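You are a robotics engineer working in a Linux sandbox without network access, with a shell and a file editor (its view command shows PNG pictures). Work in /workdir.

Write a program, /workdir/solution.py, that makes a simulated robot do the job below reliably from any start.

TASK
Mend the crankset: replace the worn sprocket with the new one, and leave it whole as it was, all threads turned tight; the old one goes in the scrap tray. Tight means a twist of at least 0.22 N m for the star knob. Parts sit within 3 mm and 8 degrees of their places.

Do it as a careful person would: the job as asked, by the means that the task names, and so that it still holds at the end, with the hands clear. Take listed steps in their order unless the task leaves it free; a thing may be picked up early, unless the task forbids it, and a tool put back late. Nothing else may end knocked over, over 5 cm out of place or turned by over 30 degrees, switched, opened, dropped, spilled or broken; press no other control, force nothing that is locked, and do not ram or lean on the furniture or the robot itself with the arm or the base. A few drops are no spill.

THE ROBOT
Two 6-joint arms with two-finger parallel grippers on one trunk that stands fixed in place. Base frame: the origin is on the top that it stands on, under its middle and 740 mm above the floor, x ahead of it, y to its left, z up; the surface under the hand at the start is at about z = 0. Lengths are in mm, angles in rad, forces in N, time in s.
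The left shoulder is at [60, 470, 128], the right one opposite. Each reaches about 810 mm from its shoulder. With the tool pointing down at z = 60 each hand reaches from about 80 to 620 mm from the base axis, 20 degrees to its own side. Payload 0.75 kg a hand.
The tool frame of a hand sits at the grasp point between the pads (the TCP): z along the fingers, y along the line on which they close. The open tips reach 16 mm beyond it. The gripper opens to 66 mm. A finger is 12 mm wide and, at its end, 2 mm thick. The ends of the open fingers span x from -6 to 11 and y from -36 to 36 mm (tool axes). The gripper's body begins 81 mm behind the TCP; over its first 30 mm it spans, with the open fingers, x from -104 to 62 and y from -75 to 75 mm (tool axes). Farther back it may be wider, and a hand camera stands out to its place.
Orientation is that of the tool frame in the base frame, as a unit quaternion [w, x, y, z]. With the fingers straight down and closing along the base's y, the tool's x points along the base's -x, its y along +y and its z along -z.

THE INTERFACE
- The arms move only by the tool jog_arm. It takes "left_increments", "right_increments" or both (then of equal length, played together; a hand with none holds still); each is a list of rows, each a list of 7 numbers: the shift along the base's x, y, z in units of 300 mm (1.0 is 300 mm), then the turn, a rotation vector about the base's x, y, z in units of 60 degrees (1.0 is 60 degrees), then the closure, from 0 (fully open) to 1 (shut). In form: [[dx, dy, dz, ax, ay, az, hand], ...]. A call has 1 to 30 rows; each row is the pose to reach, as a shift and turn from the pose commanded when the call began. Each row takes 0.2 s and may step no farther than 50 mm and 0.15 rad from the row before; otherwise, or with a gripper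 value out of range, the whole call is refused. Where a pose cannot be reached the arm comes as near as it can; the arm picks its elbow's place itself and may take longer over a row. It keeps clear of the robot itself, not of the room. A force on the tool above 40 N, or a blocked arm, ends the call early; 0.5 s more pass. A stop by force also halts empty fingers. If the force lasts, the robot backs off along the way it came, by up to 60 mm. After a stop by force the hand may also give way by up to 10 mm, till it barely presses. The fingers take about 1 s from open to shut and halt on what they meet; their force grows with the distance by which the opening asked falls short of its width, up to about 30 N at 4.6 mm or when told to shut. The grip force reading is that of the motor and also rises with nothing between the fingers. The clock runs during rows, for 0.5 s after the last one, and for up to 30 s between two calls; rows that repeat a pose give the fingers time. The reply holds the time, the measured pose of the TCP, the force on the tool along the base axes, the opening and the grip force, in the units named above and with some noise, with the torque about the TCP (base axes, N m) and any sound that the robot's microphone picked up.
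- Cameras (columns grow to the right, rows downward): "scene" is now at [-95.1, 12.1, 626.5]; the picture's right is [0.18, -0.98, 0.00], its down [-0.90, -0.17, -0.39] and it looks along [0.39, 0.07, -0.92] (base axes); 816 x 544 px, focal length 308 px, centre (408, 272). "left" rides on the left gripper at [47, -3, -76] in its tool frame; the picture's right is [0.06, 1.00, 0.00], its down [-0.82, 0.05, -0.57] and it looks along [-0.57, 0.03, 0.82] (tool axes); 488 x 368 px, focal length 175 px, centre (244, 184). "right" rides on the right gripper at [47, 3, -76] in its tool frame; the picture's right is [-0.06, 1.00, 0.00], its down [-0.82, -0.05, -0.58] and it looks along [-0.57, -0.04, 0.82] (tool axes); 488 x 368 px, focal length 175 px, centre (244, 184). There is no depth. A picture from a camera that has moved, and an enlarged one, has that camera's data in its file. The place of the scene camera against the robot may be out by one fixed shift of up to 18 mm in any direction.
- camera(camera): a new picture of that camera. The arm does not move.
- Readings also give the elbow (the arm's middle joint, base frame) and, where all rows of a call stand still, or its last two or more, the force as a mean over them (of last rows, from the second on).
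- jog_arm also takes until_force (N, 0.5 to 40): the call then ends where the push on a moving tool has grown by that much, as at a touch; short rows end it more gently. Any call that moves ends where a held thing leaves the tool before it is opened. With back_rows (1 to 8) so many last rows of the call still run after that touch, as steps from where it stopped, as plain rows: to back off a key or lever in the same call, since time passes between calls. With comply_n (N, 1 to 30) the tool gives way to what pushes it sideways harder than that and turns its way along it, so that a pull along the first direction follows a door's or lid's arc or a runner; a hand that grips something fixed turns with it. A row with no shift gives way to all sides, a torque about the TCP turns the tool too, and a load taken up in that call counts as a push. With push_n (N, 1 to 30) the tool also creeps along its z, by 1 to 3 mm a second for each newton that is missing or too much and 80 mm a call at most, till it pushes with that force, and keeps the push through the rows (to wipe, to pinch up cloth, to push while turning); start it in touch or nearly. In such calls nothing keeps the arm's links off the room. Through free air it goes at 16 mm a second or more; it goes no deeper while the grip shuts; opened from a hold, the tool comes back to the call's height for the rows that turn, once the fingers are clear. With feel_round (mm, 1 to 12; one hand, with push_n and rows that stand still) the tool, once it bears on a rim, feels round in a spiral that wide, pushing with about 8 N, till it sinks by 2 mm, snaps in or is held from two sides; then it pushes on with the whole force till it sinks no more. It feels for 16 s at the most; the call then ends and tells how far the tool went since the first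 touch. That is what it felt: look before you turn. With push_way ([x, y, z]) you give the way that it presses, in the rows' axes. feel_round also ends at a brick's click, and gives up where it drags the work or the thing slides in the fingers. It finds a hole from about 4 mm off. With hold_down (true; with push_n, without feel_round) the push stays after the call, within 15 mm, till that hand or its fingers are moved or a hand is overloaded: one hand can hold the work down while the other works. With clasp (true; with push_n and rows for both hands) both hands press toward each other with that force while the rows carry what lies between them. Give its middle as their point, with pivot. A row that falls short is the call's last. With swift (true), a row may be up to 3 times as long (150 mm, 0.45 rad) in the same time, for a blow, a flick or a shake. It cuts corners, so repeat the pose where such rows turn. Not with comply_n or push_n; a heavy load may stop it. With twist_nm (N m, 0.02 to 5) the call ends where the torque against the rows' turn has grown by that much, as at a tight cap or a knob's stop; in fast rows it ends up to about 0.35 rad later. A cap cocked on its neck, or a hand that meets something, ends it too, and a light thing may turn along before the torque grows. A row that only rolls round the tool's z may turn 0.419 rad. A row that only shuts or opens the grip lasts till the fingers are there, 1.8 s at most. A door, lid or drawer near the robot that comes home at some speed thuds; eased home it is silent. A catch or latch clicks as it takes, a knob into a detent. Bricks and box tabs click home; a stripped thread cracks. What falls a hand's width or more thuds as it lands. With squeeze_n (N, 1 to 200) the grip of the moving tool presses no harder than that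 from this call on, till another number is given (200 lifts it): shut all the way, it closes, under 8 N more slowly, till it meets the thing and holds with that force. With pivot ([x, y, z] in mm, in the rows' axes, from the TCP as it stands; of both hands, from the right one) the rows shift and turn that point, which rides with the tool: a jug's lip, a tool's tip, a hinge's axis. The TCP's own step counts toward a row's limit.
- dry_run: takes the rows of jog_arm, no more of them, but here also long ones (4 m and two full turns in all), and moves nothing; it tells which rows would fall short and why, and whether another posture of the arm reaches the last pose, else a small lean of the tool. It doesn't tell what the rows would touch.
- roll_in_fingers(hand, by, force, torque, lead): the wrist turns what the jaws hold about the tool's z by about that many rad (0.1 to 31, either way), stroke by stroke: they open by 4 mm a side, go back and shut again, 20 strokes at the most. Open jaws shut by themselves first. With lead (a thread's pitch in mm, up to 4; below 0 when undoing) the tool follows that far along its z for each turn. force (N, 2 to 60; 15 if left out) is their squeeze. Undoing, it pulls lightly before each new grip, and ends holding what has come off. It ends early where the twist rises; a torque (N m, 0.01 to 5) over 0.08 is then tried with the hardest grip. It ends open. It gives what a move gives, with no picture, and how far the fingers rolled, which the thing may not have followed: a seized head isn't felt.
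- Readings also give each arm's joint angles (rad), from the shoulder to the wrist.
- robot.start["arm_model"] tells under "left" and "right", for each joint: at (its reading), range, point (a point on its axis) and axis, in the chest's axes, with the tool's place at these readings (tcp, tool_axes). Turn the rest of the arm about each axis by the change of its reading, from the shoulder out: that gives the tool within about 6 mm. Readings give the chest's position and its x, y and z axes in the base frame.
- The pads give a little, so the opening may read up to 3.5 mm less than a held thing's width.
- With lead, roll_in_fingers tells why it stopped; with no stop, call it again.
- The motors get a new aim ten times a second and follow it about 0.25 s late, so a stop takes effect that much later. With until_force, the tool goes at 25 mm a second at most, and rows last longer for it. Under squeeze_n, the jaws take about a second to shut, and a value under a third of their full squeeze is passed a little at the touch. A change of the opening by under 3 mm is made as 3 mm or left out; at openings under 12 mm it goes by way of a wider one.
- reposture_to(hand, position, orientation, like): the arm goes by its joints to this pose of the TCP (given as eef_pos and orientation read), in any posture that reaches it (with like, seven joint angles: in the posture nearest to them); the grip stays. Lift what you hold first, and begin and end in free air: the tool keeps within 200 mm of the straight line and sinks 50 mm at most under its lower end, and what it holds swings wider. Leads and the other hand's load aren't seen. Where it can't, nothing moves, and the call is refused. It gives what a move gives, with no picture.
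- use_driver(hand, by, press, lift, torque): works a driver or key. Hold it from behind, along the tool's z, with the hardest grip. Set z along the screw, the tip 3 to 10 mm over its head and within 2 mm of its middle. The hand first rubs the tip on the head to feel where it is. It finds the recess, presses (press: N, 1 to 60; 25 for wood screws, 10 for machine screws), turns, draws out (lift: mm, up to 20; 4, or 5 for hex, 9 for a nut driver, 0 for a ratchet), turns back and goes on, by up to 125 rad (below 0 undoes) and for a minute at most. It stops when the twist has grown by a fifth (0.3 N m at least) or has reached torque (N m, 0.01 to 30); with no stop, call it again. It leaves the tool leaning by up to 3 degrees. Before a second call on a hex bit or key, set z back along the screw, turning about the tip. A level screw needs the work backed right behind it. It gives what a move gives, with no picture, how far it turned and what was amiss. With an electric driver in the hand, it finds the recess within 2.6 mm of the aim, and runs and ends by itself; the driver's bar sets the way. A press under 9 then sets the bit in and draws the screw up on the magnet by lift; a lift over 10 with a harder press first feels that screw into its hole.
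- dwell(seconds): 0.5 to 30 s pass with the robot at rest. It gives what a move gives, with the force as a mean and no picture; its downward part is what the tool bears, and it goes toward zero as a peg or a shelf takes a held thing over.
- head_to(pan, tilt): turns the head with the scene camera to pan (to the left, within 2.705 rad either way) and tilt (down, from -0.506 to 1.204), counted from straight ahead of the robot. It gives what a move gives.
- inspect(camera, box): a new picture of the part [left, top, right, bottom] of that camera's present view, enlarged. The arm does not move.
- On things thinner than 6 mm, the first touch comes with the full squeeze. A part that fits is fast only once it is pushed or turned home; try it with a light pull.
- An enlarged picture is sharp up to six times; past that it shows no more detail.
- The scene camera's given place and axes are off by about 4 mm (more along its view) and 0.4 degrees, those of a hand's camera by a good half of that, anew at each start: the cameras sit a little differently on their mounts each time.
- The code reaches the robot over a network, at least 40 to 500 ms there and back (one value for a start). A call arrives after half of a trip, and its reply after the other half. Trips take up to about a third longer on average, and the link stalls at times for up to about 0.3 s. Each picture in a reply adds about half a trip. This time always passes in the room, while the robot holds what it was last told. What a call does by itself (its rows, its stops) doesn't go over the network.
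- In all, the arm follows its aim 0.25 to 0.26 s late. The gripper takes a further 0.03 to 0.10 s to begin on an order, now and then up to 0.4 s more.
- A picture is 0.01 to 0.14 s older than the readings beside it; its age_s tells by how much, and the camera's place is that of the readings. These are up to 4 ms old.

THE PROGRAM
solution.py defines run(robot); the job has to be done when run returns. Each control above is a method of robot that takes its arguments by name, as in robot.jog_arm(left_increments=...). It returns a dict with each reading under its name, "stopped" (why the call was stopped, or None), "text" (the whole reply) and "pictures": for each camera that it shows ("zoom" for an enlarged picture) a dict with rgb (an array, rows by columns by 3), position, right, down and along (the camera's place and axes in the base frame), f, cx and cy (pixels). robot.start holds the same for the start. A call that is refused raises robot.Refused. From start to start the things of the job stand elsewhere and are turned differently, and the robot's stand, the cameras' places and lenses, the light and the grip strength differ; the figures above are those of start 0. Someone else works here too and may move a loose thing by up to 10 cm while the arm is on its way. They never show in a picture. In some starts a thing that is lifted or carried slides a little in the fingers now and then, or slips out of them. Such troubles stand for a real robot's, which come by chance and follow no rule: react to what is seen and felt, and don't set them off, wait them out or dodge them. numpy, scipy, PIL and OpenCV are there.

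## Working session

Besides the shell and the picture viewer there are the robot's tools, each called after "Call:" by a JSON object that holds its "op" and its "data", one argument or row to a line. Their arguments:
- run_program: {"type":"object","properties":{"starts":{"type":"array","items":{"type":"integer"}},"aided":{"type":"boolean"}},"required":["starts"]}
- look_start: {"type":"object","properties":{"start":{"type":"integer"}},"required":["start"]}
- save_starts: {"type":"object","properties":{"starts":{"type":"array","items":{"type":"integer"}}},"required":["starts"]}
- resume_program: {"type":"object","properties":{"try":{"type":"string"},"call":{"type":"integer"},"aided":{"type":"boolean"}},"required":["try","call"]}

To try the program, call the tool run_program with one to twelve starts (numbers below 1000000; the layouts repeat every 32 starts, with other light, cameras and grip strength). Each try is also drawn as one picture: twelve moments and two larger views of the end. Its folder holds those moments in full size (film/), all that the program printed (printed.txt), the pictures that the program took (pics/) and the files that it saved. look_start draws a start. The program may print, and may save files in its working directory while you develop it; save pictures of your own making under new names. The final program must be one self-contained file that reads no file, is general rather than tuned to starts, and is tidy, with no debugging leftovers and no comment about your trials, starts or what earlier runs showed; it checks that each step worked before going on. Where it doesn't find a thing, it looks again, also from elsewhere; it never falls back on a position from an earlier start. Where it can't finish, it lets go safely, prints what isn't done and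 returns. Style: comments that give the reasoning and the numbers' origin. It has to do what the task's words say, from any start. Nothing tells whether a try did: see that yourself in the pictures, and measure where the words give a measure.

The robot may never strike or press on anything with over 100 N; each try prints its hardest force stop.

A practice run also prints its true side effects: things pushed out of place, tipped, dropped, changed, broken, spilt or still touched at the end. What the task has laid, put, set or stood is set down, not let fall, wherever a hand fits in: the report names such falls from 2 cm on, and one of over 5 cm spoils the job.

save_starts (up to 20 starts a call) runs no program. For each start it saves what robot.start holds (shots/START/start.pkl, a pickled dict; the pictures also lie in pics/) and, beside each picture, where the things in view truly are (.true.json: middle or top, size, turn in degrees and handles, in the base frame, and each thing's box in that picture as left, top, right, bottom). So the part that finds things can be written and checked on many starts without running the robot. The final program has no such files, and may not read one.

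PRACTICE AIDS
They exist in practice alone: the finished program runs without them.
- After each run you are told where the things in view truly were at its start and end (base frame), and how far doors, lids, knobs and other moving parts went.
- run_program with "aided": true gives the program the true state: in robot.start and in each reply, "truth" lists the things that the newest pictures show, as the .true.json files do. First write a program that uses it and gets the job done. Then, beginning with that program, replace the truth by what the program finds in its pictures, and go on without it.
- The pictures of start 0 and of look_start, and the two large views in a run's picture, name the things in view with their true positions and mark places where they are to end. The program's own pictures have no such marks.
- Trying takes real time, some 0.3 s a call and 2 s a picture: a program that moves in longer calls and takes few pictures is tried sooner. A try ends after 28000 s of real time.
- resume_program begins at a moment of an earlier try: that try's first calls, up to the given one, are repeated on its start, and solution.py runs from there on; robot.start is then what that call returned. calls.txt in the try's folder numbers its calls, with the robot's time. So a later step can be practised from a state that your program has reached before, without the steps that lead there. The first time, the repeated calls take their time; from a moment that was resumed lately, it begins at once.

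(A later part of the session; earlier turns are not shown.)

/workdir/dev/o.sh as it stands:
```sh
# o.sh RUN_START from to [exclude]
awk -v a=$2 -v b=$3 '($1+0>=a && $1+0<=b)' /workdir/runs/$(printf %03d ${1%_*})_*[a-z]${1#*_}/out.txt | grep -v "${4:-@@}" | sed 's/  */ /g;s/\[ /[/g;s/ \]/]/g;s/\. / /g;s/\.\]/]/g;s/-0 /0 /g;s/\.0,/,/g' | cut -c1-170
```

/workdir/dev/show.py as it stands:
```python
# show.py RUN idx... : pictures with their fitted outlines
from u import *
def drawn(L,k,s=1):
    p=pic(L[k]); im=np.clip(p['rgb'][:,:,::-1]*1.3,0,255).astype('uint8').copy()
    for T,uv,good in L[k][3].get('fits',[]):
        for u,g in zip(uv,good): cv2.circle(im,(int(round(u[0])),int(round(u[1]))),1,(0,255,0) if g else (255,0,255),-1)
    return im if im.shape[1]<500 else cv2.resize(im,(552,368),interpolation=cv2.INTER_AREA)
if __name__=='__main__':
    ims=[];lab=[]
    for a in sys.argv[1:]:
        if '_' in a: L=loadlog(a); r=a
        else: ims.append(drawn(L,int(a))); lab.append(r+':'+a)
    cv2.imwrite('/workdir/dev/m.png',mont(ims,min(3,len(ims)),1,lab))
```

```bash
                note("  tighten", self.engaged, round(turned, 2), arm.gap, arm.force.round(), arm.twist, ((arm.aim - arm.q)[5] * 1e3).round(1))  #DEV
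            self.engaged += 1
        note("  TIGHT", self.engaged - 1 + round(turned / STROKE, 1), arm.twist, np.median(running))  #DEV
        arm.open(KNOB_OPENING)
        arm.rise(45)
        return True

    # ----------------------------------------------------------------------- steps
    # A step starts from wherever its part is, and tells whether it has been seen to succeed.

    def remove(self, part):
        if part.place == "shaft":
            self.survey()
            part.spot = self.parking_spot(part)
            self.take_off(part)
            self.park(self.main, part.spot)
        return True

    def is_home(self, part):
        # A knob that binds early sits askew in its thread, or on a stack that is too high.
        return (part.place == "shaft" and part.pose[2, 3] - self.stand[2, 3] < part.seat + 4
                and (part is not self.knob or self.engaged > STROKES - 3))

    def fit(self, part):
        if self.is_home(part):
            return True
        if part.place == "shaft":
            self.take_off(part)
        else:
            self.pick_up(self.main, part)
        if self.screw_on_knob() if part is self.knob else self.put_on(part):
            self.find_on_shaft(part)
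        else:
            self.park(self.main, part.spot)     # a new grip from the bench holds it straight again
        if self.is_home(part):
            self.seated(part)
        return self.is_home(part)

    def find_tray(self, arm, yaw):
        """Measure the tray with the hand's camera, which has to stand over its far half for that."""
        for _ in range(4):
            before = self.tray.pose
            self.travel(arm, pose(before[:3, 3], yaw=yaw) @ downward([-25, 0, 90], 0))
            if not self.locate(arm, self.tray, reach=60):
                self.survey()
            if apart(self.tray.pose, before) < 15:
                return

    def scrap(self, part):
        self.survey()
        arm = max(self.arms, key=lambda arm: arm.ceiling(self.tray.pose[:2, 3]))
        self.pick_up(arm, part)
        yaw = self.tray_yaw(arm)
        self.find_tray(arm, yaw)
        if not self.set_down(arm, pose([*self.tray.pose[:2, 3], TRAY_FLOOR], yaw=yaw), "tray"):
            self.park(arm, part.spot)
            return False
        self.find_tray(arm, yaw)
        if apart(part.pose, self.tray.pose) > 45:       # in a corner it is 30 mm off the middle
            self.find(part)
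        return part.place == "tray"

    def tray_yaw(self, arm):
        xy = self.tray.pose[:2, 3]
        yaws = yaw_of(self.tray.pose) + np.arange(4) * np.pi / 2
        room = self.room().clearance(arm.shape(66), xy, yaws, 90)
        score = np.minimum(room, 40) - 4 * abs(wrap(yaws - yaw_of(arm.hand())))
        return yaws[(score - 1000 * ~(arm.reaches(xy, yaws + 0.2) & arm.reaches(xy, yaws - 0.2))).argmax()]

    def recover(self, part):
        """The part has slipped from the fingers: back off and see where it went."""
        arm = next((arm for arm in self.arms if arm.part), self.main)
        note("LOST", part.name, arm.hand()[:3, 3])  #DEV
        near_shaft = arm is self.main and apart(arm.hand(), self.stand) < part.grip[0] + 60
        arm.open(part.width + 20)
        arm.rise(45)
        if not arm.aim_known:
            self.withdraw(arm)
        if not (near_shaft and self.find_on_shaft(part)):
            self.find(part)

    def prepare(self):
        """Find everything, and calibrate the arm at the crankset on it."""
        self.find_crankset()
        self.main, self.helper = sorted(self.arms, key=lambda arm: -arm.ceiling(self.stand[:2, 3]))
        self.survey()
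        for z in (178, 200, 225):
            above = self.stand @ downward([0, 0, z], 0)
            stand = self.calibrate(self.main, stand_outline(self.stack()), self.stand, 120, above)
            if self.main.calibrated:
                break
        else:
            raise GiveUp("the hand's camera did not find the crankset")
        shift = (stand - self.stand)[:3, 3]
        self.scene_shift += shift
        self.stand = stand
        for part in self.parts:
            if part.place == "shaft":
                self.seated(part)
            elif part.pose is None:
                self.find(part)
            else:
                part.pose = pose(shift) @ part.pose

    def work(self):
        self.prepare()
        while self.steps:
            step, part = self.steps[0]
            for _ in range(6):
                try:
                    note("==", step.__name__, part.name)  #DEV
                    if step(part):
                        break
                except Lost:
                    self.recover(part)
            else:
                raise GiveUp(f"six attempts to {step.__name__} the {part.name} failed")
            self.steps.pop(0)

    def clear_hands(self):
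        """Set down what is still held, and take the hands away."""
        for arm in self.arms:
            try:
                if arm.part:
                    self.park(arm, arm.part.spot)
                if arm.closure == 1:
                    arm.open(KNOB_OPENING)
                self.withdraw(arm)
            except (GiveUp, Lost, self.robot.Refused) as reason:
                print(f"The {arm.side} hand could not be cleared: {reason!r}")


def run(robot):
    job = Job(robot)
    try:
        job.work()
        print("The new sprocket is on, the star knob is tight and the worn one is in the tray.")
    except (GiveUp, robot.Refused) as reason:
        not_done = "; ".join(f"{step.__name__} the {part.name}" for step, part in job.steps)
        print(f"Stopped: {reason}. Not done: {not_done}.")
    job.clear_hands()
E
python3 dev/e2.py && python3 - <<'E'
import sys; sys.path.insert(0,'/workdir/dev')
from ed import *
sub('''def apply(T, points):''','''def level(T):
    """The pose T laid flat on the bench."""
    return pose([*T[:2, 3], 0], yaw=yaw_of(T))


def apply(T, points):''')
sub('''    def turns(self, T''','''    def fills(self, gap):
        """Whether shut fingers with this opening hold the part; their pads give by about 1 mm."""
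        return abs(gap + 1 - self.width) < 4

    def turns(self, T''')
sub('''ROLL_LIMIT = 2.85 ''','''LAST_JOINT = np.eye(6)[5]
ROLL_LIMIT = 2.85 ''')
sub('self.aim + np.r_[np.zeros(5), t] for t in [*turns, angle]], **options)','self.aim + t * LAST_JOINT for t in [*turns, angle]])')
sub('def roll(self, angle, rate=0.3, **options):','def roll(self, angle, rate=0.3):')
sub('''    def reach(self, H, within''','''    def rise(self, by, step=10):
        H = self.hand()
        self.move(at_height(H, min(H[2, 3] + by, self.ceiling(H[:2, 3]))), step=step, free=False)

    def reach(self, H, within''')
sub('''        return self.hand() @ self.in_hand
''','''        return self.hand() @ self.in_hand

    def holds_well(self):
        """The pads cover about 15 mm of a part; after a slide of half that it wants a new grip."""
        return norm(apply(self.in_hand, self.part.grip)) < 8 and np.pi - tilt_of(self.in_hand) < 0.2
''')
sub('''            self.move(H, step=step, free=free)
        for attempt''','''            if not self.move(H, step=step, free=free):
                return
        for attempt''')
sub('''            self.follow([self.q + change * (abs(change) > 0.0004)], free, eagerness=100)
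''','''            if not self.follow([self.q + change * (abs(change) > 0.0004)], free, eagerness=100):
                break
''')
s=open('/workdir/dev/s.py').read()
s=s.replace("        elif k=='stand':","""        elif k=='shaft':
            e=np.array(nums(br[0])); q=nums(l.split(']')[1])[0]; show=q<0.65 or abs(e[:3]).max()>2
        elif k=='stand':""").replace("if k!='wiggle' and k!='lower' and wig: print('  ',wig[0],'wiggles',len(wig),cur); wig=[]","""if k!='wiggle' and k!='lower' and wig:
            if len(wig)>1: print('  ',wig[0],'wiggles',len(wig),cur)
            wig=[]""")
open('/workdir/dev/s.py','w').write(s)
E
bash dev/build.sh; cd dev; python3 t14.py 0 9 18 | cut -c1-300
```

```text
1666 solution.py
0 crankset [ 151.3 -150.8    8.3] -179.5 0.8 | spot new  [ 401.1 -227.3    1.4] -44.0 0.32 | spot new  [  20.4 -214.4   -1.5] 41.0 0.98 | worn  [192.   6.] 180.0 28.0 64.0 | crank [ 219. -273.] 180.0 29.0 37.0 | star knob [ 255. -345.] 120.0 30.0 103.0 | spacer [ 111. -282.] 210.0 27.0 44.0 | worn  
9 crankset [ -3.4 188.2   5.8] -0.2 0.81 | spot new  [-189.8  189.7   -0.9] 30.0 0.19 | spot new  [153.2 240.5  -4.3] 23.0 0.96 | worn  [120.  69.] 0.0 29.0 37.0 | crank [-105.  303.] 0.0 29.0 47.0 | star knob [-168.  375.] 60.0 29.0 35.0 | spacer [192. 132.] 30.0 30.0 23.0 | worn  [120.  69.] 0.0 2
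18 crankset [ 52.9 240.6  12.4] -0.3 0.94 | spot new  [163.3  33.5   3.7] -22.0 0.85 | worn  [201. 159.] 330.0 28.0 28.0 | crank [ 57. 105.] 0.0 27.0 30.0 | star knob [237. 249.] 60.0 19.0 15.0 | spacer [246. 384.] 0.0 73.0 27.0 | worn  [192. 159.] 330.0 26.0 27.0 | crank [ 57. 105.] 0.0 27.0 30.0 |
```

Call:
{"op": "run_program", "data": {
  "starts": [10,11,12,13,14,15,16,17,18,19,21,25],
  "aided": true
}}

```text
start 10: the program ran to its end; ended at 1005 s after 591 calls; force stops 0; side effects: none; picture: runs/013_start10/film.png
truly, at the start (base frame, mm): new sprocket middle [159.0, 72.0, 11.0], turned 16.0 degrees; shaft spacer middle [50.0, 240.0, 80.0], turned 90.0 degrees; crank arm middle [98.0, 240.0, 122.0], turned 0.0 degrees; star knob middle [50.0, 240.0, 119.0], turned 90.0 degrees; worn sprocket middle [50.0, 240.0, 61.0], turned 90.0 degrees; scrap tray top [70.0, -160.0, 4.0], turned 90.0 degrees
truly, at the end (base frame, mm): new sprocket middle [50.0, 240.0, 61.0], turned 1.0 degrees; shaft spacer middle [50.0, 240.0, 80.0], turned 90.0 degrees; crank arm middle [98.0, 239.0, 122.0], turned -2.0 degrees; star knob middle [50.0, 240.0, 119.0], turned 153.0 degrees; worn sprocket middle [69.0, -158.0, 15.0], turned 89.0 degrees; scrap tray top [70.0, -160.0, 4.0], turned 90.0 degrees
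The new sprocket is on, the star knob is tight and the worn one is in the tray.
calls 592 time 1005.0 cpu 22

start 11: the program ran to its end; ended at 863 s after 562 calls; force stops 0; side effects: none; picture: runs/013_start11/film.png
truly, at the start (base frame, mm): new sprocket middle [256.0, 109.0, 11.0], turned -153.0 degrees; shaft spacer middle [100.0, 190.0, 80.0], turned 90.0 degrees; crank arm middle [148.0, 190.0, 122.0], turned 0.0 degrees; star knob middle [100.0, 190.0, 119.0], turned 90.0 degrees; worn sprocket middle [100.0, 190.0, 61.0], turned 90.0 degrees; scrap tray top [120.0, -210.0, 4.0], turned 90.0 degrees; scrap tray middle [120.0, -210.0, 16.0], turned 90.0 degrees
truly, at the end (base frame, mm): new sprocket middle [100.0, 190.0, 61.0], turned -180.0 degrees; shaft spacer middle [100.0, 190.0, 80.0], turned 90.0 degrees; crank arm middle [148.0, 189.0, 122.0], turned -2.0 degrees; star knob middle [100.0, 190.0, 119.0], turned -148.0 degrees; worn sprocket middle [118.0, -211.0, 15.0], turned 90.0 degrees; scrap tray top [120.0, -210.0, 4.0], turned 90.0 degrees; scrap tray middle [120.0, -210.0, 16.0], turned 90.0 degrees
The new sprocket is on, the star knob is tight and the worn one is in the tray.
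calls 563 time 863.1 cpu 20

start 12: the program ran to its end; ended at 1158 s after 684 calls; force stops 0; side effects: none; picture: runs/013_start12/film.png
truly, at the start (base frame, mm): new sprocket middle [210.0, -30.0, 11.0], turned -37.0 degrees; shaft spacer middle [150.0, -240.0, 80.0], turned -90.0 degrees; crank arm middle [102.0, -240.0, 122.0], turned -180.0 degrees; star knob middle [150.0, -240.0, 119.0], turned -90.0 degrees; worn sprocket middle [150.0, -240.0, 61.0], turned -90.0 degrees; scrap tray top [130.0, 160.0, 4.0], turned -90.0 degrees; leaflet middle [439.0, -108.0, 133.0], turned -99.0 degrees; sealed grease tub middle [520.0, -520.0, 30.0], turned -103.0 degrees
truly, at the end (base frame, mm): new sprocket middle [150.0, -240.0, 61.0], turned 0.0 degrees; shaft spacer middle [150.0, -240.0, 80.0], turned -90.0 degrees; crank arm middle [102.0, -240.0, 122.0], turned 179.0 degrees; star knob middle [150.0, -240.0, 119.0], turned 15.0 degrees; worn sprocket middle [127.0, 155.0, 15.0], turned -88.0 degrees; scrap tray top [130.0, 160.0, 4.0], turned -90.0 degrees; sealed grease tub middle [520.0, -520.0, 30.0], turned -103.0 degrees
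The new sprocket is on, the star knob is tight and the worn one is in the tray.
calls 685 time 1158.2 cpu 24

start 13: the program ran to its end; ended at 1493 s after 780 calls; force stops 0; side effects: none; picture: runs/013_start13/film.png
truly, at the start (base frame, mm): new sprocket middle [192.0, 0.0, 11.0], turned -111.0 degrees; shaft spacer middle [100.0, 190.0, 80.0], turned 90.0 degrees; crank arm middle [148.0, 190.0, 122.0], turned 0.0 degrees; star knob middle [100.0, 190.0, 119.0], turned 90.0 degrees; worn sprocket middle [100.0, 190.0, 61.0], turned 90.0 degrees; scrap tray top [120.0, -210.0, 4.0], turned 90.0 degrees; scrap tray middle [120.0, -210.0, 16.0], turned 90.0 degrees
truly, at the end (base frame, mm): new sprocket middle [100.0, 190.0, 61.0], turned -180.0 degrees; shaft spacer middle [100.0, 190.0, 80.0], turned 89.0 degrees; crank arm middle [148.0, 188.0, 122.0], turned -2.0 degrees; star knob middle [100.0, 190.0, 119.0], turned -150.0 degrees; worn sprocket middle [120.0, -213.0, 15.0], turned 89.0 degrees; scrap tray top [120.0, -210.0, 4.0], turned 90.0 degrees; scrap tray middle [120.0, -210.0, 16.0], turned 90.0 degrees
The new sprocket is on, the star knob is tight and the worn one is in the tray.
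calls 781 time 1492.7 cpu 27

start 14: the program ran to its end; ended at 950 s after 561 calls; force stops 0; side effects: none; picture: runs/013_start14/film.png
truly, at the start (base frame, mm): new sprocket middle [133.0, 122.0, 11.0], turned -93.0 degrees; shaft spacer middle [0.0, 240.0, 80.0], turned 90.0 degrees; crank arm middle [48.0, 240.0, 122.0], turned 0.0 degrees; star knob middle [0.0, 240.0, 119.0], turned 90.0 degrees; worn sprocket middle [0.0, 240.0, 61.0], turned 90.0 degrees; scrap tray top [20.0, -160.0, 4.0], turned 90.0 degrees
truly, at the end (base frame, mm): new sprocket middle [0.0, 240.0, 61.0], turned -90.0 degrees; shaft spacer middle [0.0, 240.0, 80.0], turned 90.0 degrees; crank arm middle [48.0, 239.0, 122.0], turned -2.0 degrees; star knob middle [0.0, 240.0, 119.0], turned -147.0 degrees; worn sprocket middle [18.0, -160.0, 15.0], turned 90.0 degrees; scrap tray top [20.0, -160.0, 4.0], turned 90.0 degrees
The new sprocket is on, the star knob is tight and the worn one is in the tray.
calls 562 time 950.3 cpu 20

start 15: the program ran to its end; ended at 961 s after 569 calls; force stops 0; side effects: none; picture: runs/013_start15/film.png
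truly, at the start (base frame, mm): new sprocket middle [23.0, -168.0, 11.0], turned -89.0 degrees; shaft spacer middle [150.0, -240.0, 80.0], turned -90.0 degrees; crank arm middle [102.0, -240.0, 122.0], turned -180.0 degrees; star knob middle [150.0, -240.0, 119.0], turned -90.0 degrees; worn sprocket middle [150.0, -240.0, 61.0], turned -90.0 degrees; scrap tray top [130.0, 160.0, 4.0], turned -90.0 degrees; sealed grease tub middle [520.0, -520.0, 30.0], turned -103.0 degrees
truly, at the end (base frame, mm): new sprocket middle [150.0, -240.0, 61.0], turned -90.0 degrees; shaft spacer middle [150.0, -240.0, 80.0], turned 0.0 degrees; crank arm middle [102.0, -238.0, 122.0], turned 177.0 degrees; star knob middle [150.0, -240.0, 119.0], turned 64.0 degrees; worn sprocket middle [128.0, 159.0, 15.0], turned -105.0 degrees; scrap tray top [130.0, 160.0, 4.0], turned -90.0 degrees; sealed grease tub middle [520.0, -520.0, 30.0], turned -103.0 degrees
The new sprocket is on, the star knob is tight and the worn one is in the tray.
calls 570 time 961.1 cpu 25

start 16: the program ran to its end; ended at 968 s after 524 calls; force stops 0; side effects: none; picture: runs/013_start16/film.png
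truly, at the start (base frame, mm): new sprocket middle [207.0, 100.0, 11.0], turned -23.0 degrees; shaft spacer middle [100.0, 190.0, 80.0], turned 90.0 degrees; crank arm middle [148.0, 190.0, 122.0], turned 0.0 degrees; star knob middle [100.0, 190.0, 119.0], turned 90.0 degrees; worn sprocket middle [100.0, 190.0, 61.0], turned 90.0 degrees; scrap tray top [120.0, -210.0, 4.0], turned 90.0 degrees; scrap tray middle [120.0, -210.0, 16.0], turned 90.0 degrees
truly, at the end (base frame, mm): new sprocket middle [100.0, 190.0, 61.0], turned 0.0 degrees; shaft spacer middle [100.0, 190.0, 80.0], turned 90.0 degrees; crank arm middle [148.0, 189.0, 122.0], turned -2.0 degrees; star knob middle [100.0, 190.0, 119.0], turned -165.0 degrees; worn sprocket middle [122.0, -205.0, 15.0], turned 89.0 degrees; scrap tray top [120.0, -210.0, 4.0], turned 90.0 degrees; scrap tray middle [120.0, -210.0, 16.0], turned 90.0 degrees
The new sprocket is on, the star knob is tight and the worn one is in the tray.
calls 525 time 967.5 cpu 19

start 17: the program ran to its end; ended at 1132 s after 577 calls; force stops 0; side effects: none; picture: runs/013_start17/film.png
truly, at the start (base frame, mm): new sprocket middle [139.0, -41.0, 11.0], turned -119.0 degrees; shaft spacer middle [150.0, -240.0, 80.0], turned -90.0 degrees; crank arm middle [102.0, -240.0, 122.0], turned -180.0 degrees; star knob middle [150.0, -240.0, 119.0], turned -90.0 degrees; worn sprocket middle [150.0, -240.0, 61.0], turned -90.0 degrees; scrap tray top [130.0, 160.0, 4.0], turned -90.0 degrees; leaflet middle [428.0, -170.0, 133.0], turned -91.0 degrees; sealed grease tub middle [520.0, -520.0, 30.0], turned -103.0 degrees
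truly, at the end (base frame, mm): new sprocket middle [150.0, -240.0, 61.0], turned -180.0 degrees; shaft spacer middle [150.0, -240.0, 80.0], turned -90.0 degrees; crank arm middle [102.0, -238.0, 122.0], turned 177.0 degrees; star knob middle [150.0, -240.0, 119.0], turned 18.0 degrees; worn sprocket middle [132.0, 158.0, 15.0], turned -91.0 degrees; scrap tray top [130.0, 160.0, 4.0], turned -90.0 degrees; sealed grease tub middle [520.0, -520.0, 30.0], turned -103.0 degrees; leaflet middle [428.0, -170.0, 133.0], turned -91.0 degrees
The new sprocket is on, the star knob is tight and the worn one is in the tray.
calls 578 time 1131.4 cpu 21

start 18: the program ran to its end; ended at 1142 s after 687 calls; force stops 0; side effects: none; picture: runs/013_start18/film.png
truly, at the start (base frame, mm): new sprocket middle [162.0, 35.0, 11.0], turned 159.0 degrees; shaft spacer middle [50.0, 240.0, 80.0], turned 90.0 degrees; crank arm middle [98.0, 240.0, 122.0], turned 0.0 degrees; star knob middle [50.0, 240.0, 119.0], turned 90.0 degrees; worn sprocket middle [50.0, 240.0, 61.0], turned 90.0 degrees; scrap tray top [70.0, -160.0, 4.0], turned 90.0 degrees
truly, at the end (base frame, mm): new sprocket middle [50.0, 240.0, 61.0], turned -180.0 degrees; shaft spacer middle [50.0, 240.0, 80.0], turned 90.0 degrees; crank arm middle [98.0, 240.0, 122.0], turned -1.0 degrees; star knob middle [50.0, 240.0, 119.0], turned -149.0 degrees; worn sprocket middle [70.0, -160.0, 15.0], turned 0.0 degrees; scrap tray top [70.0, -160.0, 4.0], turned 90.0 degrees
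The new sprocket is on, the star knob is tight and the worn one is in the tray.
calls 688 time 1142.2 cpu 23

start 19: the program ran to its end; ended at 992 s after 662 calls; force stops 0; side effects: none; picture: runs/013_start19/film.png
truly, at the start (base frame, mm): new sprocket middle [189.0, 8.0, 11.0], turned -146.0 degrees; shaft spacer middle [50.0, 240.0, 80.0], turned 90.0 degrees; crank arm middle [98.0, 240.0, 122.0], turned 0.0 degrees; star knob middle [50.0, 240.0, 119.0], turned 90.0 degrees; worn sprocket middle [50.0, 240.0, 61.0], turned 90.0 degrees; scrap tray top [70.0, -160.0, 4.0], turned 90.0 degrees
truly, at the end (base frame, mm): new sprocket middle [50.0, 240.0, 61.0], turned -180.0 degrees; shaft spacer middle [50.0, 240.0, 80.0], turned 90.0 degrees; crank arm middle [158.0, 134.0, 32.0], turned -66.0 degrees; star knob middle [222.0, 212.0, 14.0], turned 61.0 degrees; worn sprocket middle [85.0, 66.0, 11.0], turned 91.0 degrees; scrap tray top [70.0, -160.0, 4.0], turned 90.0 degrees
Stopped: six attempts to fit the crank failed. Not done: fit the crank; fit the star knob; scrap the worn sprocket.
calls 663 time 992.1 cpu 27

start 21: the program ran to its end; ended at 905 s after 592 calls; force stops 0; side effects: none; picture: runs/013_start21/film.png
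truly, at the start (base frame, mm): new sprocket middle [14.0, -177.0, 11.0], turned -138.0 degrees; shaft spacer middle [150.0, -140.0, 80.0], turned -90.0 degrees; crank arm middle [102.0, -140.0, 122.0], turned -180.0 degrees; star knob middle [150.0, -140.0, 119.0], turned -90.0 degrees; worn sprocket middle [150.0, -140.0, 61.0], turned -90.0 degrees; scrap tray top [130.0, 260.0, 4.0], turned -90.0 degrees; sealed grease tub middle [520.0, -420.0, 30.0], turned -103.0 degrees
truly, at the end (base frame, mm): new sprocket middle [150.0, -140.0, 61.0], turned -90.0 degrees; shaft spacer middle [150.0, -140.0, 80.0], turned -90.0 degrees; crank arm middle [102.0, -139.0, 122.0], turned 178.0 degrees; star knob middle [150.0, -140.0, 119.0], turned 18.0 degrees; worn sprocket middle [118.0, 268.0, 15.0], turned -169.0 degrees; scrap tray top [130.0, 260.0, 4.0], turned -90.0 degrees; sealed grease tub middle [520.0, -420.0, 30.0], turned -103.0 degrees; scrap tray middle [130.0, 260.0, 16.0], turned -90.0 degrees
The new sprocket is on, the star knob is tight and the worn one is in the tray.
calls 593 time 905.4 cpu 21

start 25: the program ran to its end; ended at 1108 s after 591 calls; force stops 0; side effects: none; picture: runs/013_start25/film.png
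truly, at the start (base frame, mm): new sprocket middle [138.0, 18.0, 11.0], turned 79.0 degrees; shaft spacer middle [0.0, 190.0, 80.0], turned 90.0 degrees; crank arm middle [48.0, 190.0, 122.0], turned 0.0 degrees; star knob middle [0.0, 190.0, 119.0], turned 90.0 degrees; worn sprocket middle [0.0, 190.0, 61.0], turned 90.0 degrees; scrap tray top [20.0, -210.0, 4.0], turned 90.0 degrees
truly, at the end (base frame, mm): new sprocket middle [0.0, 190.0, 61.0], turned 90.0 degrees; shaft spacer middle [0.0, 190.0, 80.0], turned 90.0 degrees; crank arm middle [48.0, 189.0, 122.0], turned -2.0 degrees; star knob middle [0.0, 190.0, 119.0], turned 164.0 degrees; worn sprocket middle [17.0, -211.0, 15.0], turned -1.0 degrees; scrap tray top [20.0, -210.0, 4.0], turned 90.0 degrees
The new sprocket is on, the star knob is tight and the worn one is in the tray.
calls 592 time 1107.5 cpu 27
```

```bash
cd /workdir && python3 dev/s.py 13
```

```text
## 013_start10
   221 locate worn [219.3 -30.8 -4.5] [0.5 6.8 -4.5 0.4 0.2 0.8] 0.88 T[210, -36, 11.0],90,0
   298 grip spacer [6.3 0.5 3.6 0.1 0 2] [-4.6 -0.3 14.5] 0.47 24.6 T[50, 240, 80.0],90,0
   305 locate crank [-83.2 175.7 1.3] [0.7 1.4 -1.7 -0.1 0.1 -0.1] 0.62 T[-48, 152, 32.0],-31,1
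   314 STOPPED stopped in row 6 (left hand): the held thing left the tool; the commanded pose is now the measured one [-40.1 151.3 43]
   314 LOST crank [-40.1 151.3 43]
   324 == fit crank
   376 shaft crank [-0.5 0.2 2.2 -1.3 4.8 0.2] 0.84 T[100, 240, 119.0],0,5
   542 TIGHT 18.2 0.45 0.06
   574 locate scrap tray [68.8 -156.1 -3.8] [-16.7 7.4 -3.8 -0.2 0.2 0.4] 0.8 T[70, -160, 16.0],90,0
## 013_start11
   173 locate crank [-50.3 238.3 -1.8] [-0.6 0.4 -1.8 -0.4 -0.4 -0.2] 0.63 T[-27, 196, 32.0],-60,1
   310 locate crank [-50 238.8 -1.5] [0.3 0.5 0.3 0.3 -0 -0] 0.64 T[-27, 196, 32.0],-60,1
   324 grip crank [0.7 -0.2 2.8 -0.9 1.5 0.2] [48.4 0.1 15.6] 0.8 17.2 T[149, 190, 168.0],0,2
   350 shaft crank [-0.8 -0.2 2.2 -0.9 5.6 -0.1] 0.94 T[150, 190, 119.0],0,5
   508 TIGHT 18.2 0.43 0.05
## 013_start12
   170 grip crank [0.1 -0.6 2.6 -1.1 -0.7 -0.3] [50.5 0.7 16.9] 0.76 17.1 T[8, -153, 58.0],149,1
   304 grip spacer [-5 0.2 4.7 -0.1 0 -0.5] [-3.9 -0.3 14.9] 0.6 24.7 T[150, -240, 80.0],-90,1
   304 AGAIN spacer
   307 grip spacer [4.4 -0.2 -4.4 -0 0.5 0.9] [0.7 0.1 19.4] 0.94 24.7 T[154, -242, 139.0],-89,0
   327 grip spacer [-5.2 0.5 4.6 -0.1 0.3 -0.3] [-3.8 -0.4 15] 0.6 24.7 T[150, -240, 80.0],-90,1
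   327 AGAIN spacer
   330 grip spacer [4.3 -0.3 -4.2 0.2 -0.3 0.1] [0.7 0.1 19.4] 0.92 24.7 T[250, -350, 29.0],-90,1
   344 == fit spacer
   394 grip crank [0.1 -0.5 4.5 -1.3 -6.2 -0] [50.9 0.7 14.6] 0.78 17.1 T[99, -240, 169.0],-180,6
   424 shaft crank [1.4 0.3 4.2 0.6 -5.7 0.2] 0.84 T[100, -240, 119.0],-180,5
   424 == fit crank
   461 grip crank [0.8 -0.3 3.4 0.8 -5 -0.3] [52.4 0.1 15.7] 0.76 17.1 T[100, -240, 120.0],180,4
   466 shaft crank [1.2 0.3 3.9 0.7 -5.2 0.1] 0.8 T[100, -240, 119.0],-180,4
   627 TIGHT 18.2 0.54 0.06
## 013_start13
   161 locate crank [-93.1 222.2 -1.1] [-0.9 0.2 -1.1 -0.2 0 -0.2] 0.67 T[-47, 228, 32.0],1,1
   223 STOPPED stopped in row 5 (left hand): the held thing left the tool; the commanded pose is now the measured one [194.8 -12.8 133.9]
   223 LOST new [194.8 -12.8 133.9]
   233 == fit new
   247 reach 5 [-1.5 4.2 -0 0.6 0.2 0.2] [-1 8 0]
   279 wiggles 3 fit new sprocket
   288 AGAIN new
   360 grip spacer [6.9 -0.4 2.5 0.1 -0.1 0.3] [-6.8 -0.1 17.3] 0.57 24.4 T[100, 190, 80.0],90,1
   360 AGAIN spacer
   363 grip spacer [-6.5 0.5 -2.5 0.1 -0 -0.3] [-0.2 0.3 19.7] 0.85 24.4 T[94, 189, 143.0],90,1
   385 grip spacer [6.7 -0.5 2.3 -0 0.1 0.2] [-6.8 -0.2 17.2] 0.59 24.4 T[100, 190, 80.0],90,1
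   385 AGAIN spacer
   388 grip spacer [-6.7 0.4 -2.4 -0.3 -0.2 -0.2] [-0.2 0.3 19.8] 0.86 24.4 T[255, 255, 29.0],91,0
   398 == fit spacer
   437 grip spacer [6.1 -0.4 2.9 -0 0.1 0.4] [-5.5 0.1 14.9] 0.6 24.4 T[100, 190, 80.0],90,0
   437 AGAIN spacer
   440 grip spacer [-6.2 0.3 -3 -0 -0.5 -0.7] [0.9 0.2 17.8] 0.87 24.4 T[94, 191, 143.0],90,0
   458 grip spacer [6.4 -0.3 2.9 0 0.1 0.6] [-5.4 0.1 14.6] 0.55 24.4 T[100, 190, 80.0],90,0
   458 AGAIN spacer
   461 grip spacer [-6.2 1.1 -2.9 0 -0.3 -0.4] [0.9 0.3 17.7] 0.87 24.4 T[256, 254, 27.0],83,0
   471 == fit spacer
   547 shaft crank [-0.4 -0.3 3.7 -0.4 5 -0] 0.87 T[150, 189, 119.0],0,4
   577 AGAIN knob
   729 TIGHT 18.2 0.51 0.06
   766 locate scrap tray [125.4 -218 -4.8] [0.9 7 -4.8 -0.2 0.3 0.5] 0.97 T[120, -210, 16.0],90,0
## 013_start14
   245 wiggles 2 fit new sprocket
   294 grip spacer [-3.1 0.2 2.9 0 -0 0.9] [3.6 0.2 14.3] 0.56 24.5 T[0, 240, 80.0],90,0
   513 TIGHT 18.1 0.47 0.08
   544 locate scrap tray [17.5 -161 -5.3] [-11 4 -5.3 -0.2 0.6 0.1] 0.95 T[20, -160, 16.0],90,0
## 013_start15
   197 spot crank [28.5 -169.1 0.7] -132.0 0.35
   298 grip spacer [2.7 0.3 1.9 -0 -0 0.9] [3.4 0.1 15] 0.47 24.6 T[150, -240, 80.0],0,0
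   518 TIGHT 18.3 0.5 0.06
   567 travel [295 470 315] 82.0 z 315.0 2 -32 -32
## 013_start16
   322 shaft crank [-0.4 -0.2 2.7 -1 5 0] 0.91 T[150, 190, 119.0],0,4
   474 TIGHT 18.2 0.53 0.07
## 013_start17
   6 travel [151 -241 238] -180.0 z 346.0 2 -32 -32
   21 travel [295 -470 315] 112.0 z 315.0 2 2 2
   23 travel [144 -239 171] 106.0 z 315.0 2 2 2
   143 travel [295 -470 315] 55.0 z 315.0 2 -19 -19
   146 travel [94 -239 160] -180.0 z 317.0 2 -17 -17
   214 reach 5 [0.4 -1.2 -7.3 -0.1 0.3 0.1] [0 0 -3]
   260 grip new [0.3 0.6 0.1 0.3 -0.5 0] [-2.2 0.2 20.4] 0.59 31.4 T[150, -240, 61.0],-180,0
   331 grip crank [0.7 -0.4 4.1 0.3 -4.5 -1.2] [50.1 0.7 13.2] 0.8 17.3 T[100, -239, 130.0],179,5
   331 AGAIN crank
   352 grip crank [0.8 0.4 3.9 0.7 -5 0.3] [50 0.7 9] 0.78 17.3 T[100, -241, 128.0],-180,5
   524 TIGHT 18.2 0.46 0.07
   531 travel [256 6 140] -150.0 z 326.0 2 -18 -18
## 013_start18
   167 locate crank [15.5 105.4 -0.6] [0.2 0.2 -0.6 -0.6 0.2 0.3] 0.64 T[58, 107, 32.0],0,1
   236 grip new [-0.2 0.2 -5.3 -0.1 -0.7 3.6] [0.4 0 26.7] 0.87 31.0 T[49, 239, 142.0],-177,0
   300 grip spacer [6 0.4 3.1 0.1 -0 0.9] [-5.3 0.4 15] 0.55 24.6 T[50, 240, 80.0],90,0
   300 AGAIN spacer
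   303 grip spacer [-5.4 -0.3 -2.9 -0 -0.3 -0.8] [0.3 0.1 18.1] 0.81 24.6 T[44, 239, 141.0],89,1
   322 grip spacer [4.4 -0.4 5.3 0.1 0 -0] [-3.8 -0.1 12.6] 0.58 24.6 T[50, 240, 80.0],90,0
   322 AGAIN spacer
   325 grip spacer [-3.8 0.9 -5.5 0.1 -0.3 -0] [0.2 0.1 18] 0.91 24.6 T[214, 297, 28.0],81,0
   335 == fit spacer
   376 grip spacer [6.2 -0.1 3.1 0.1 -0.1 0.2] [-5.8 0.1 13.5] 0.57 24.6 T[50, 240, 80.0],90,1
   376 AGAIN spacer
   379 grip spacer [-6.2 0.2 -3.2 0.1 -0.4 0.1] [0.4 0.1 16.6] 0.83 24.6 T[44, 241, 142.0],90,1
   400 grip spacer [6.3 -0 3.1 -0 -0 0.3] [-5.8 -0.3 13.6] 0.35 24.6 T[50, 240, 80.0],90,1
   445 shaft crank [-0.8 -0.1 3.1 0.1 5.7 0.2] 0.83 T[100, 240, 119.0],0,5
   605 TIGHT 18.2 0.45 0.06
   628 grip worn [-0.4 0.7 -3.1 0.7 0.3 -3] [-0.8 0.1 24.6] 0.9 31.4 T[111, 73, 32.0],-3,1
## 013_start19
   14 sighting 0.56
   141 grip knob [-1.3 2.6 0.3 0.1 -0.1 25.7] [2.8 0.2 20.4] 0.83 40.4 T[229, 208, 41.0],59,1
   155 stand [1 0.6 0.1 0.2 -0.1 0] 0.3
   168 grip crank [0.8 1 2.6 3.1 0.5 -1] [51.2 0.8 16.4] 0.82 17.3 T[170, 128, 57.0],-59,2
   232 locate new [202 12 1.4] [12.9 2.2 0.8 0.2 -0.6 -33.2] 0.18 T[214, -60, 11.0],-145,0
   239 locate new [228.9 -43.9 -5.1] [13.7 14.7 -5.1 1.1 -0.1 -2.1] 0.8 T[214, -60, 11.0],-145,0
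   274 wiggles 2 fit new sprocket
   293 grip new [0.5 0.3 -0.3 -0.1 -0.7 0.1] [-1.2 0.2 23.4] 0.54 30.9 T[50, 240, 61.0],-180,2
   362 stand [0.1 0.3 -0.3 0.1 -0 -0] 0.19
   377 grip crank [0.6 0.8 15 -0.1 18.9 -0.7] [48.2 1 1.6] 0.77 17.2 T[108, 236, 127.0],-1,20
   377 AGAIN crank
   392 == fit crank
   411 stand [0.1 -0.3 -0.2 -0 -0 -0.1] 0.18
   426 grip crank [-0.3 1.2 7.7 -1.7 11.2 -1.5] [50.2 0.6 7.5] 0.82 17.2 T[104, 237, 130.0],-2,12
   426 AGAIN crank
   445 == fit crank
   460 stand [0.6 0.1 -0.6 0.1 -0 -0] 0.18
   471 grip crank [0.7 1.7 13.5 -0.3 17.8 -1.9] [49.1 0.9 3] 0.72 17.2 T[107, 236, 129.0],-2,19
   471 AGAIN crank
   489 == fit crank
   503 stand [0.1 0.1 -0.4 0 0 -0] 0.18
   516 grip crank [-0.6 0.5 3.6 -1.5 7 -1.3] [49.2 0.3 11.5] 0.81 17.3 T[102, 236, 130.0],-2,7
   516 AGAIN crank
   523 stand [0.7 0.1 0.1 0.1 -0.1 -0.1] 0.2
   537 grip crank [0.3 0.6 11.5 -0.2 15.3 -0.4] [47.4 0.7 -0.5] 0.77 17.2 T[104, 237, 128.0],-1,15
   537 AGAIN crank
   553 == fit crank
   568 stand [-0.2 0.2 -0.3 0.1 0 -0] 0.22
   586 grip crank [-0.2 1 9.5 -0.2 14.8 -0.6] [50.3 0.9 5.6] 0.77 17.2 T[105, 236, 126.0],-1,14
   586 AGAIN crank
   605 == fit crank
   625 stand [0.2 0.1 -0.5 0 -0 -0.1] 0.21
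   643 grip crank [0.2 0.8 12.9 0 15.7 -0.9] [48.5 0.9 4.4] 0.74 17.2 T[107, 237, 129.0],-1,17
   643 AGAIN crank
## 013_start21
   183 grip crank [0.9 -0 2.9 -1.6 -0.3 0.5] [50 0.2 15.9] 0.72 17.1 T[204, -289, 61.0],-180,1
   323 grip spacer [3.4 -0 2.5 -0 0.1 0.3] [3.6 -0.3 16.7] 0.5 24.6 T[150, -140, 80.0],-90,0
   375 shaft crank [1.4 -0.2 3.3 -0.5 -4.8 -0.1] 0.8 T[100, -141, 119.0],180,4
   541 TIGHT 18.2 0.5 0.06
   575 locate scrap tray [133.4 255.5 5.7] [5.9 -5.5 5.7 0 0.1 -0.9] 0.5 T[130, 260, 16.0],-90,0
   579 grip worn [0.7 0.4 -10.4 0.9 0.2 -3.4] [-0.4 -0.6 30.8] 0.55 31.0 T[117, 270, 23.0],-169,1
   589 locate worn [124 262 9.3] [-1.7 0.7 5.3 -0.3 -0.5 0.1] 0.75 T[118, 268, 15.0],-169,0
   591 locate scrap tray [138.2 255.5 6.1] [10.7 -5.5 6.1 -0.3 -0.6 0.2] 0.85 T[130, 260, 16.0],-90,0
## 013_start25
   197 spot crank [104.7 132.7 -1.4] 80.0 0.39
   343 grip crank [-0.3 0.3 2.6 1 1.8 -0.3] [49.8 0.4 15.1] 0.59 17.3 T[50, 189, 120.0],0,4
   511 TIGHT 18.1 0.49 0.05
```

```bash
cd /workdir && bash dev/o.sh 13_19 0 24 "travel\|spot" | cut -c1-140;  grep " stand\| shaft" runs/013_start19/out.txt | head -7| sed 's/  */ /g' | cut -c1-120; cd dev; python3 show.py 13_19 14 16 20 155 362 13_21 575
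```

```text
3 crankset [46.1 248.6 4.8] 0.1 0.79
11 aim [6.4 -18.2 0] [[1.8 -4.6 0.4 -5 -10.2 2.1]
 [2.8 14.2 10 4 6.8 2.3]]
13 seat [-1 -2.4 -1.1] 1.0
14 sighting 0.56
14 calib [0.2 0.1 0.4 -4.3 0.1 -2.2] [-1 -2.4 -1.1] [50.1 213.8 0.2] 0.2 rms 0.05
16 sighting 0.94
16 calib [-0.7 -0.3 0.1 -4.1 5.3 -3.3] [8.3 -2.5 -1.1] [42 239.7 0.4] -0.6 rms 8.2
18 sighting 0.88
18 calib [-1.9 -0.1 0.2 -4.4 4.3 -6.6] [6.7 -2.5 -1] [45.3 240.4 0.1] -1.8 rms 10.44
20 sighting 0.96
20 calib [-1.9 0.1 0 -4.5 4.7 -6.7] [3.8 -2.5 -0.8] [47.9 242.8 0.6] -1.9 rms 9.0
20 == remove star knob
155 stand [ 1. 0.6 0.1 0.2 -0.1 0. ] 0.3
182 stand [ 1. 0.8 -0.6 -0.1 -0.1 -0. ] 0.89
208 stand [ 0.1 0.3 0. -0.2 0. 0. ] 0.89
298 shaft new sprocket [ 1. -0.3 0.6 -0.3 -0.8 0.2] 0.75 T[50.0, 240.0, 61.0],-180.0,0
316 stand [-0.4 -0.4 0.5 0. -0. 0. ] 0.83
346 shaft spacer [ 1. -0.1 0.8 -0.1 -0.7 -0.3] 0.91 T[50.0, 240.0, 80.0],90.0,0
362 stand [ 0.1 0.3 -0.3 0.1 -0. -0. ] 0.19
```

View /workdir/dev/m.png

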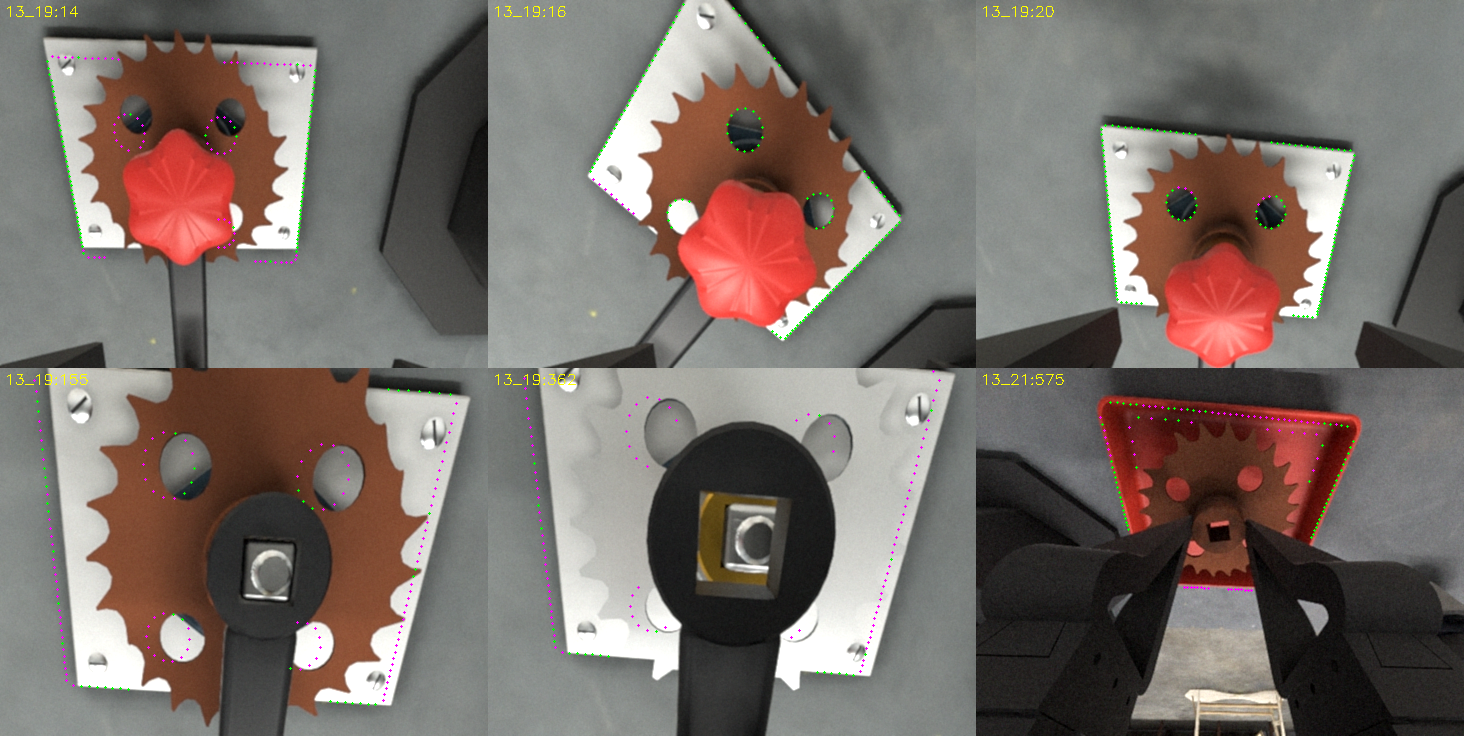

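```bash
cd /workdir && bash dev/o.sh 13_21 552 592 "reach" | cut -c1-130; for d in runs/013_*; do echo ${d#*start} $(grep "calib" $d/out.txt | awk '{printf "%s ",$NF}') '|' $(grep "sighting" $d/out.txt | awk '{printf "%s ",$NF}') '|' $(grep "locate scrap" $d/out.txt | sed 's/.*\] \([01]\.[0-9]*\) .*/\1/'); done
```

```text
554 aim [-0.4 -17.2 0] [[-2.1 -21.2 6.5 -0.6 -21.2 0.1]
556 seat [0.2 0.3 -2.7] 0.9111111111111111
557 sighting 0.88
557 calib [-0.1 -0.4 -0.3 2.5 -0.4 2] [0.2 0.3 -2.8] [148.5 27.4 3.1] 148.0 rms 0.13
559 sighting 0.85
559 calib [-0.1 -0.4 -0.3 1.7 -0.2 -0.2] [0.2 0.3 -2.9] [152.7 29.1 3] 145.8 rms 0.63
561 sighting 0.89
561 calib [0.1 -1.2 -1 1.6 -1.3 4.5] [0.1 0.2 -3.1] [151.9 21.9 2.2] 150.1 rms 1.13
563 sighting 0.82
563 calib [0.1 -0.7 -1.2 1.6 -1.4 4.3] [0.2 0.2 -3.5] [152.7 19.8 1.6] 150.0 rms 1.48
563 grasp room 24.0
563 travel [153 20 74] -135.0 z 79.0 2 9 9
565 locate worn sprocket [152.6 19.6 1.8] [-0.1 -0.2 0.2 -0.6 0 -0.1] 0.8 T[150, 24, 11.0],-120,0
572 shut worn sprocket 31.0 [-2 10 -0]
573 travel [152 261 90] 180.0 z 90.0 3 12 12
575 locate scrap tray [133.4 255.5 5.7] [5.9 -5.5 5.7 0 0.1 -0.9] 0.5 T[130, 260, 16.0],-90,0
575 travel [295 470 315] -113.0 z 315.0 2 12 12
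577 travel [128 261 49] -180.0 z 316.0 2 12 12
579 grip worn sprocket [0.7 0.4 -10.4 0.9 0.2 -3.4] [-0.4 -0.6 30.8] 0.55 31.0 T[117, 270, 23.0],-169,1
585 lower 2.5 [-1.8 0.2 15.4 0.1 -0.1 -0.1] [0 -2 9]
589 locate worn sprocket [124 262 9.3] [-1.7 0.7 5.3 -0.3 -0.5 0.1] 0.75 T[118, 268, 15.0],-169,0
589 travel [152 261 90] 180.0 z 94.0 2 12 12
591 locate scrap tray [138.2 255.5 6.1] [10.7 -5.5 6.1 -0.3 -0.6 0.2] 0.85 T[130, 260, 16.0],-90,0
591 travel [295 470 315] -114.0 z 315.0 2 12 12
10 0.04 0.46 0.51 0.8 0.22 0.88 0.92 1.02 | 1.0 0.91 0.89 1.0 0.95 0.87 0.81 0.84 | 0.8 0.88 0.76
11 0.03 0.54 0.59 0.64 0.35 0.52 0.51 0.69 | 1.0 0.97 0.88 0.99 0.98 1.0 0.94 0.95 | 0.69 0.8
12 0.03 0.49 0.44 0.34 0.12 0.64 1.16 1.2 | 1.0 0.99 0.97 0.99 0.94 0.92 0.89 0.85 | 0.8 0.87
13 0.08 0.54 0.46 0.47 0.23 1.08 0.92 0.98 | 1.0 0.98 0.96 0.99 0.94 0.89 0.9 0.85 | 0.97 0.86
14 0.06 0.19 0.42 0.43 0.13 1.79 1.83 1.97 | 0.95 0.93 0.85 0.95 1.0 0.86 0.88 0.88 | 0.95 0.81
15 0.02 0.44 0.63 0.65 0.08 0.58 0.99 1.01 | 0.91 0.92 0.88 0.94 0.98 0.92 0.98 0.89 | 0.88 0.85
16 0.05 0.3 0.43 0.38 0.06 0.62 0.6 0.92 | 1.0 0.96 0.92 0.99 0.93 0.92 0.99 0.83 | 0.76 0.86
17 0.05 0.41 0.5 0.42 0.27 0.71 0.78 1.06 | 1.0 0.97 0.93 0.99 0.78 0.85 0.78 0.83 | 0.8 0.92 0.92
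18 0.03 0.22 0.38 0.35 0.2 0.65 0.55 0.57 | 0.99 0.98 0.88 1.0 0.99 0.94 0.95 0.91 | 0.9 0.82
19 0.05 8.2 10.44 9.0 | 0.56 0.94 0.88 0.96 |
21 0.02 0.28 0.51 0.48 0.13 0.63 1.13 1.48 | 1.0 0.95 0.97 0.99 0.88 0.85 0.89 0.82 | 0.5 0.85
25 0.03 0.42 0.45 0.4 0.15 0.45 0.38 0.57 | 0.99 0.98 0.9 1.0 0.98 0.94 0.96 0.9 | 0.88 0.8
```

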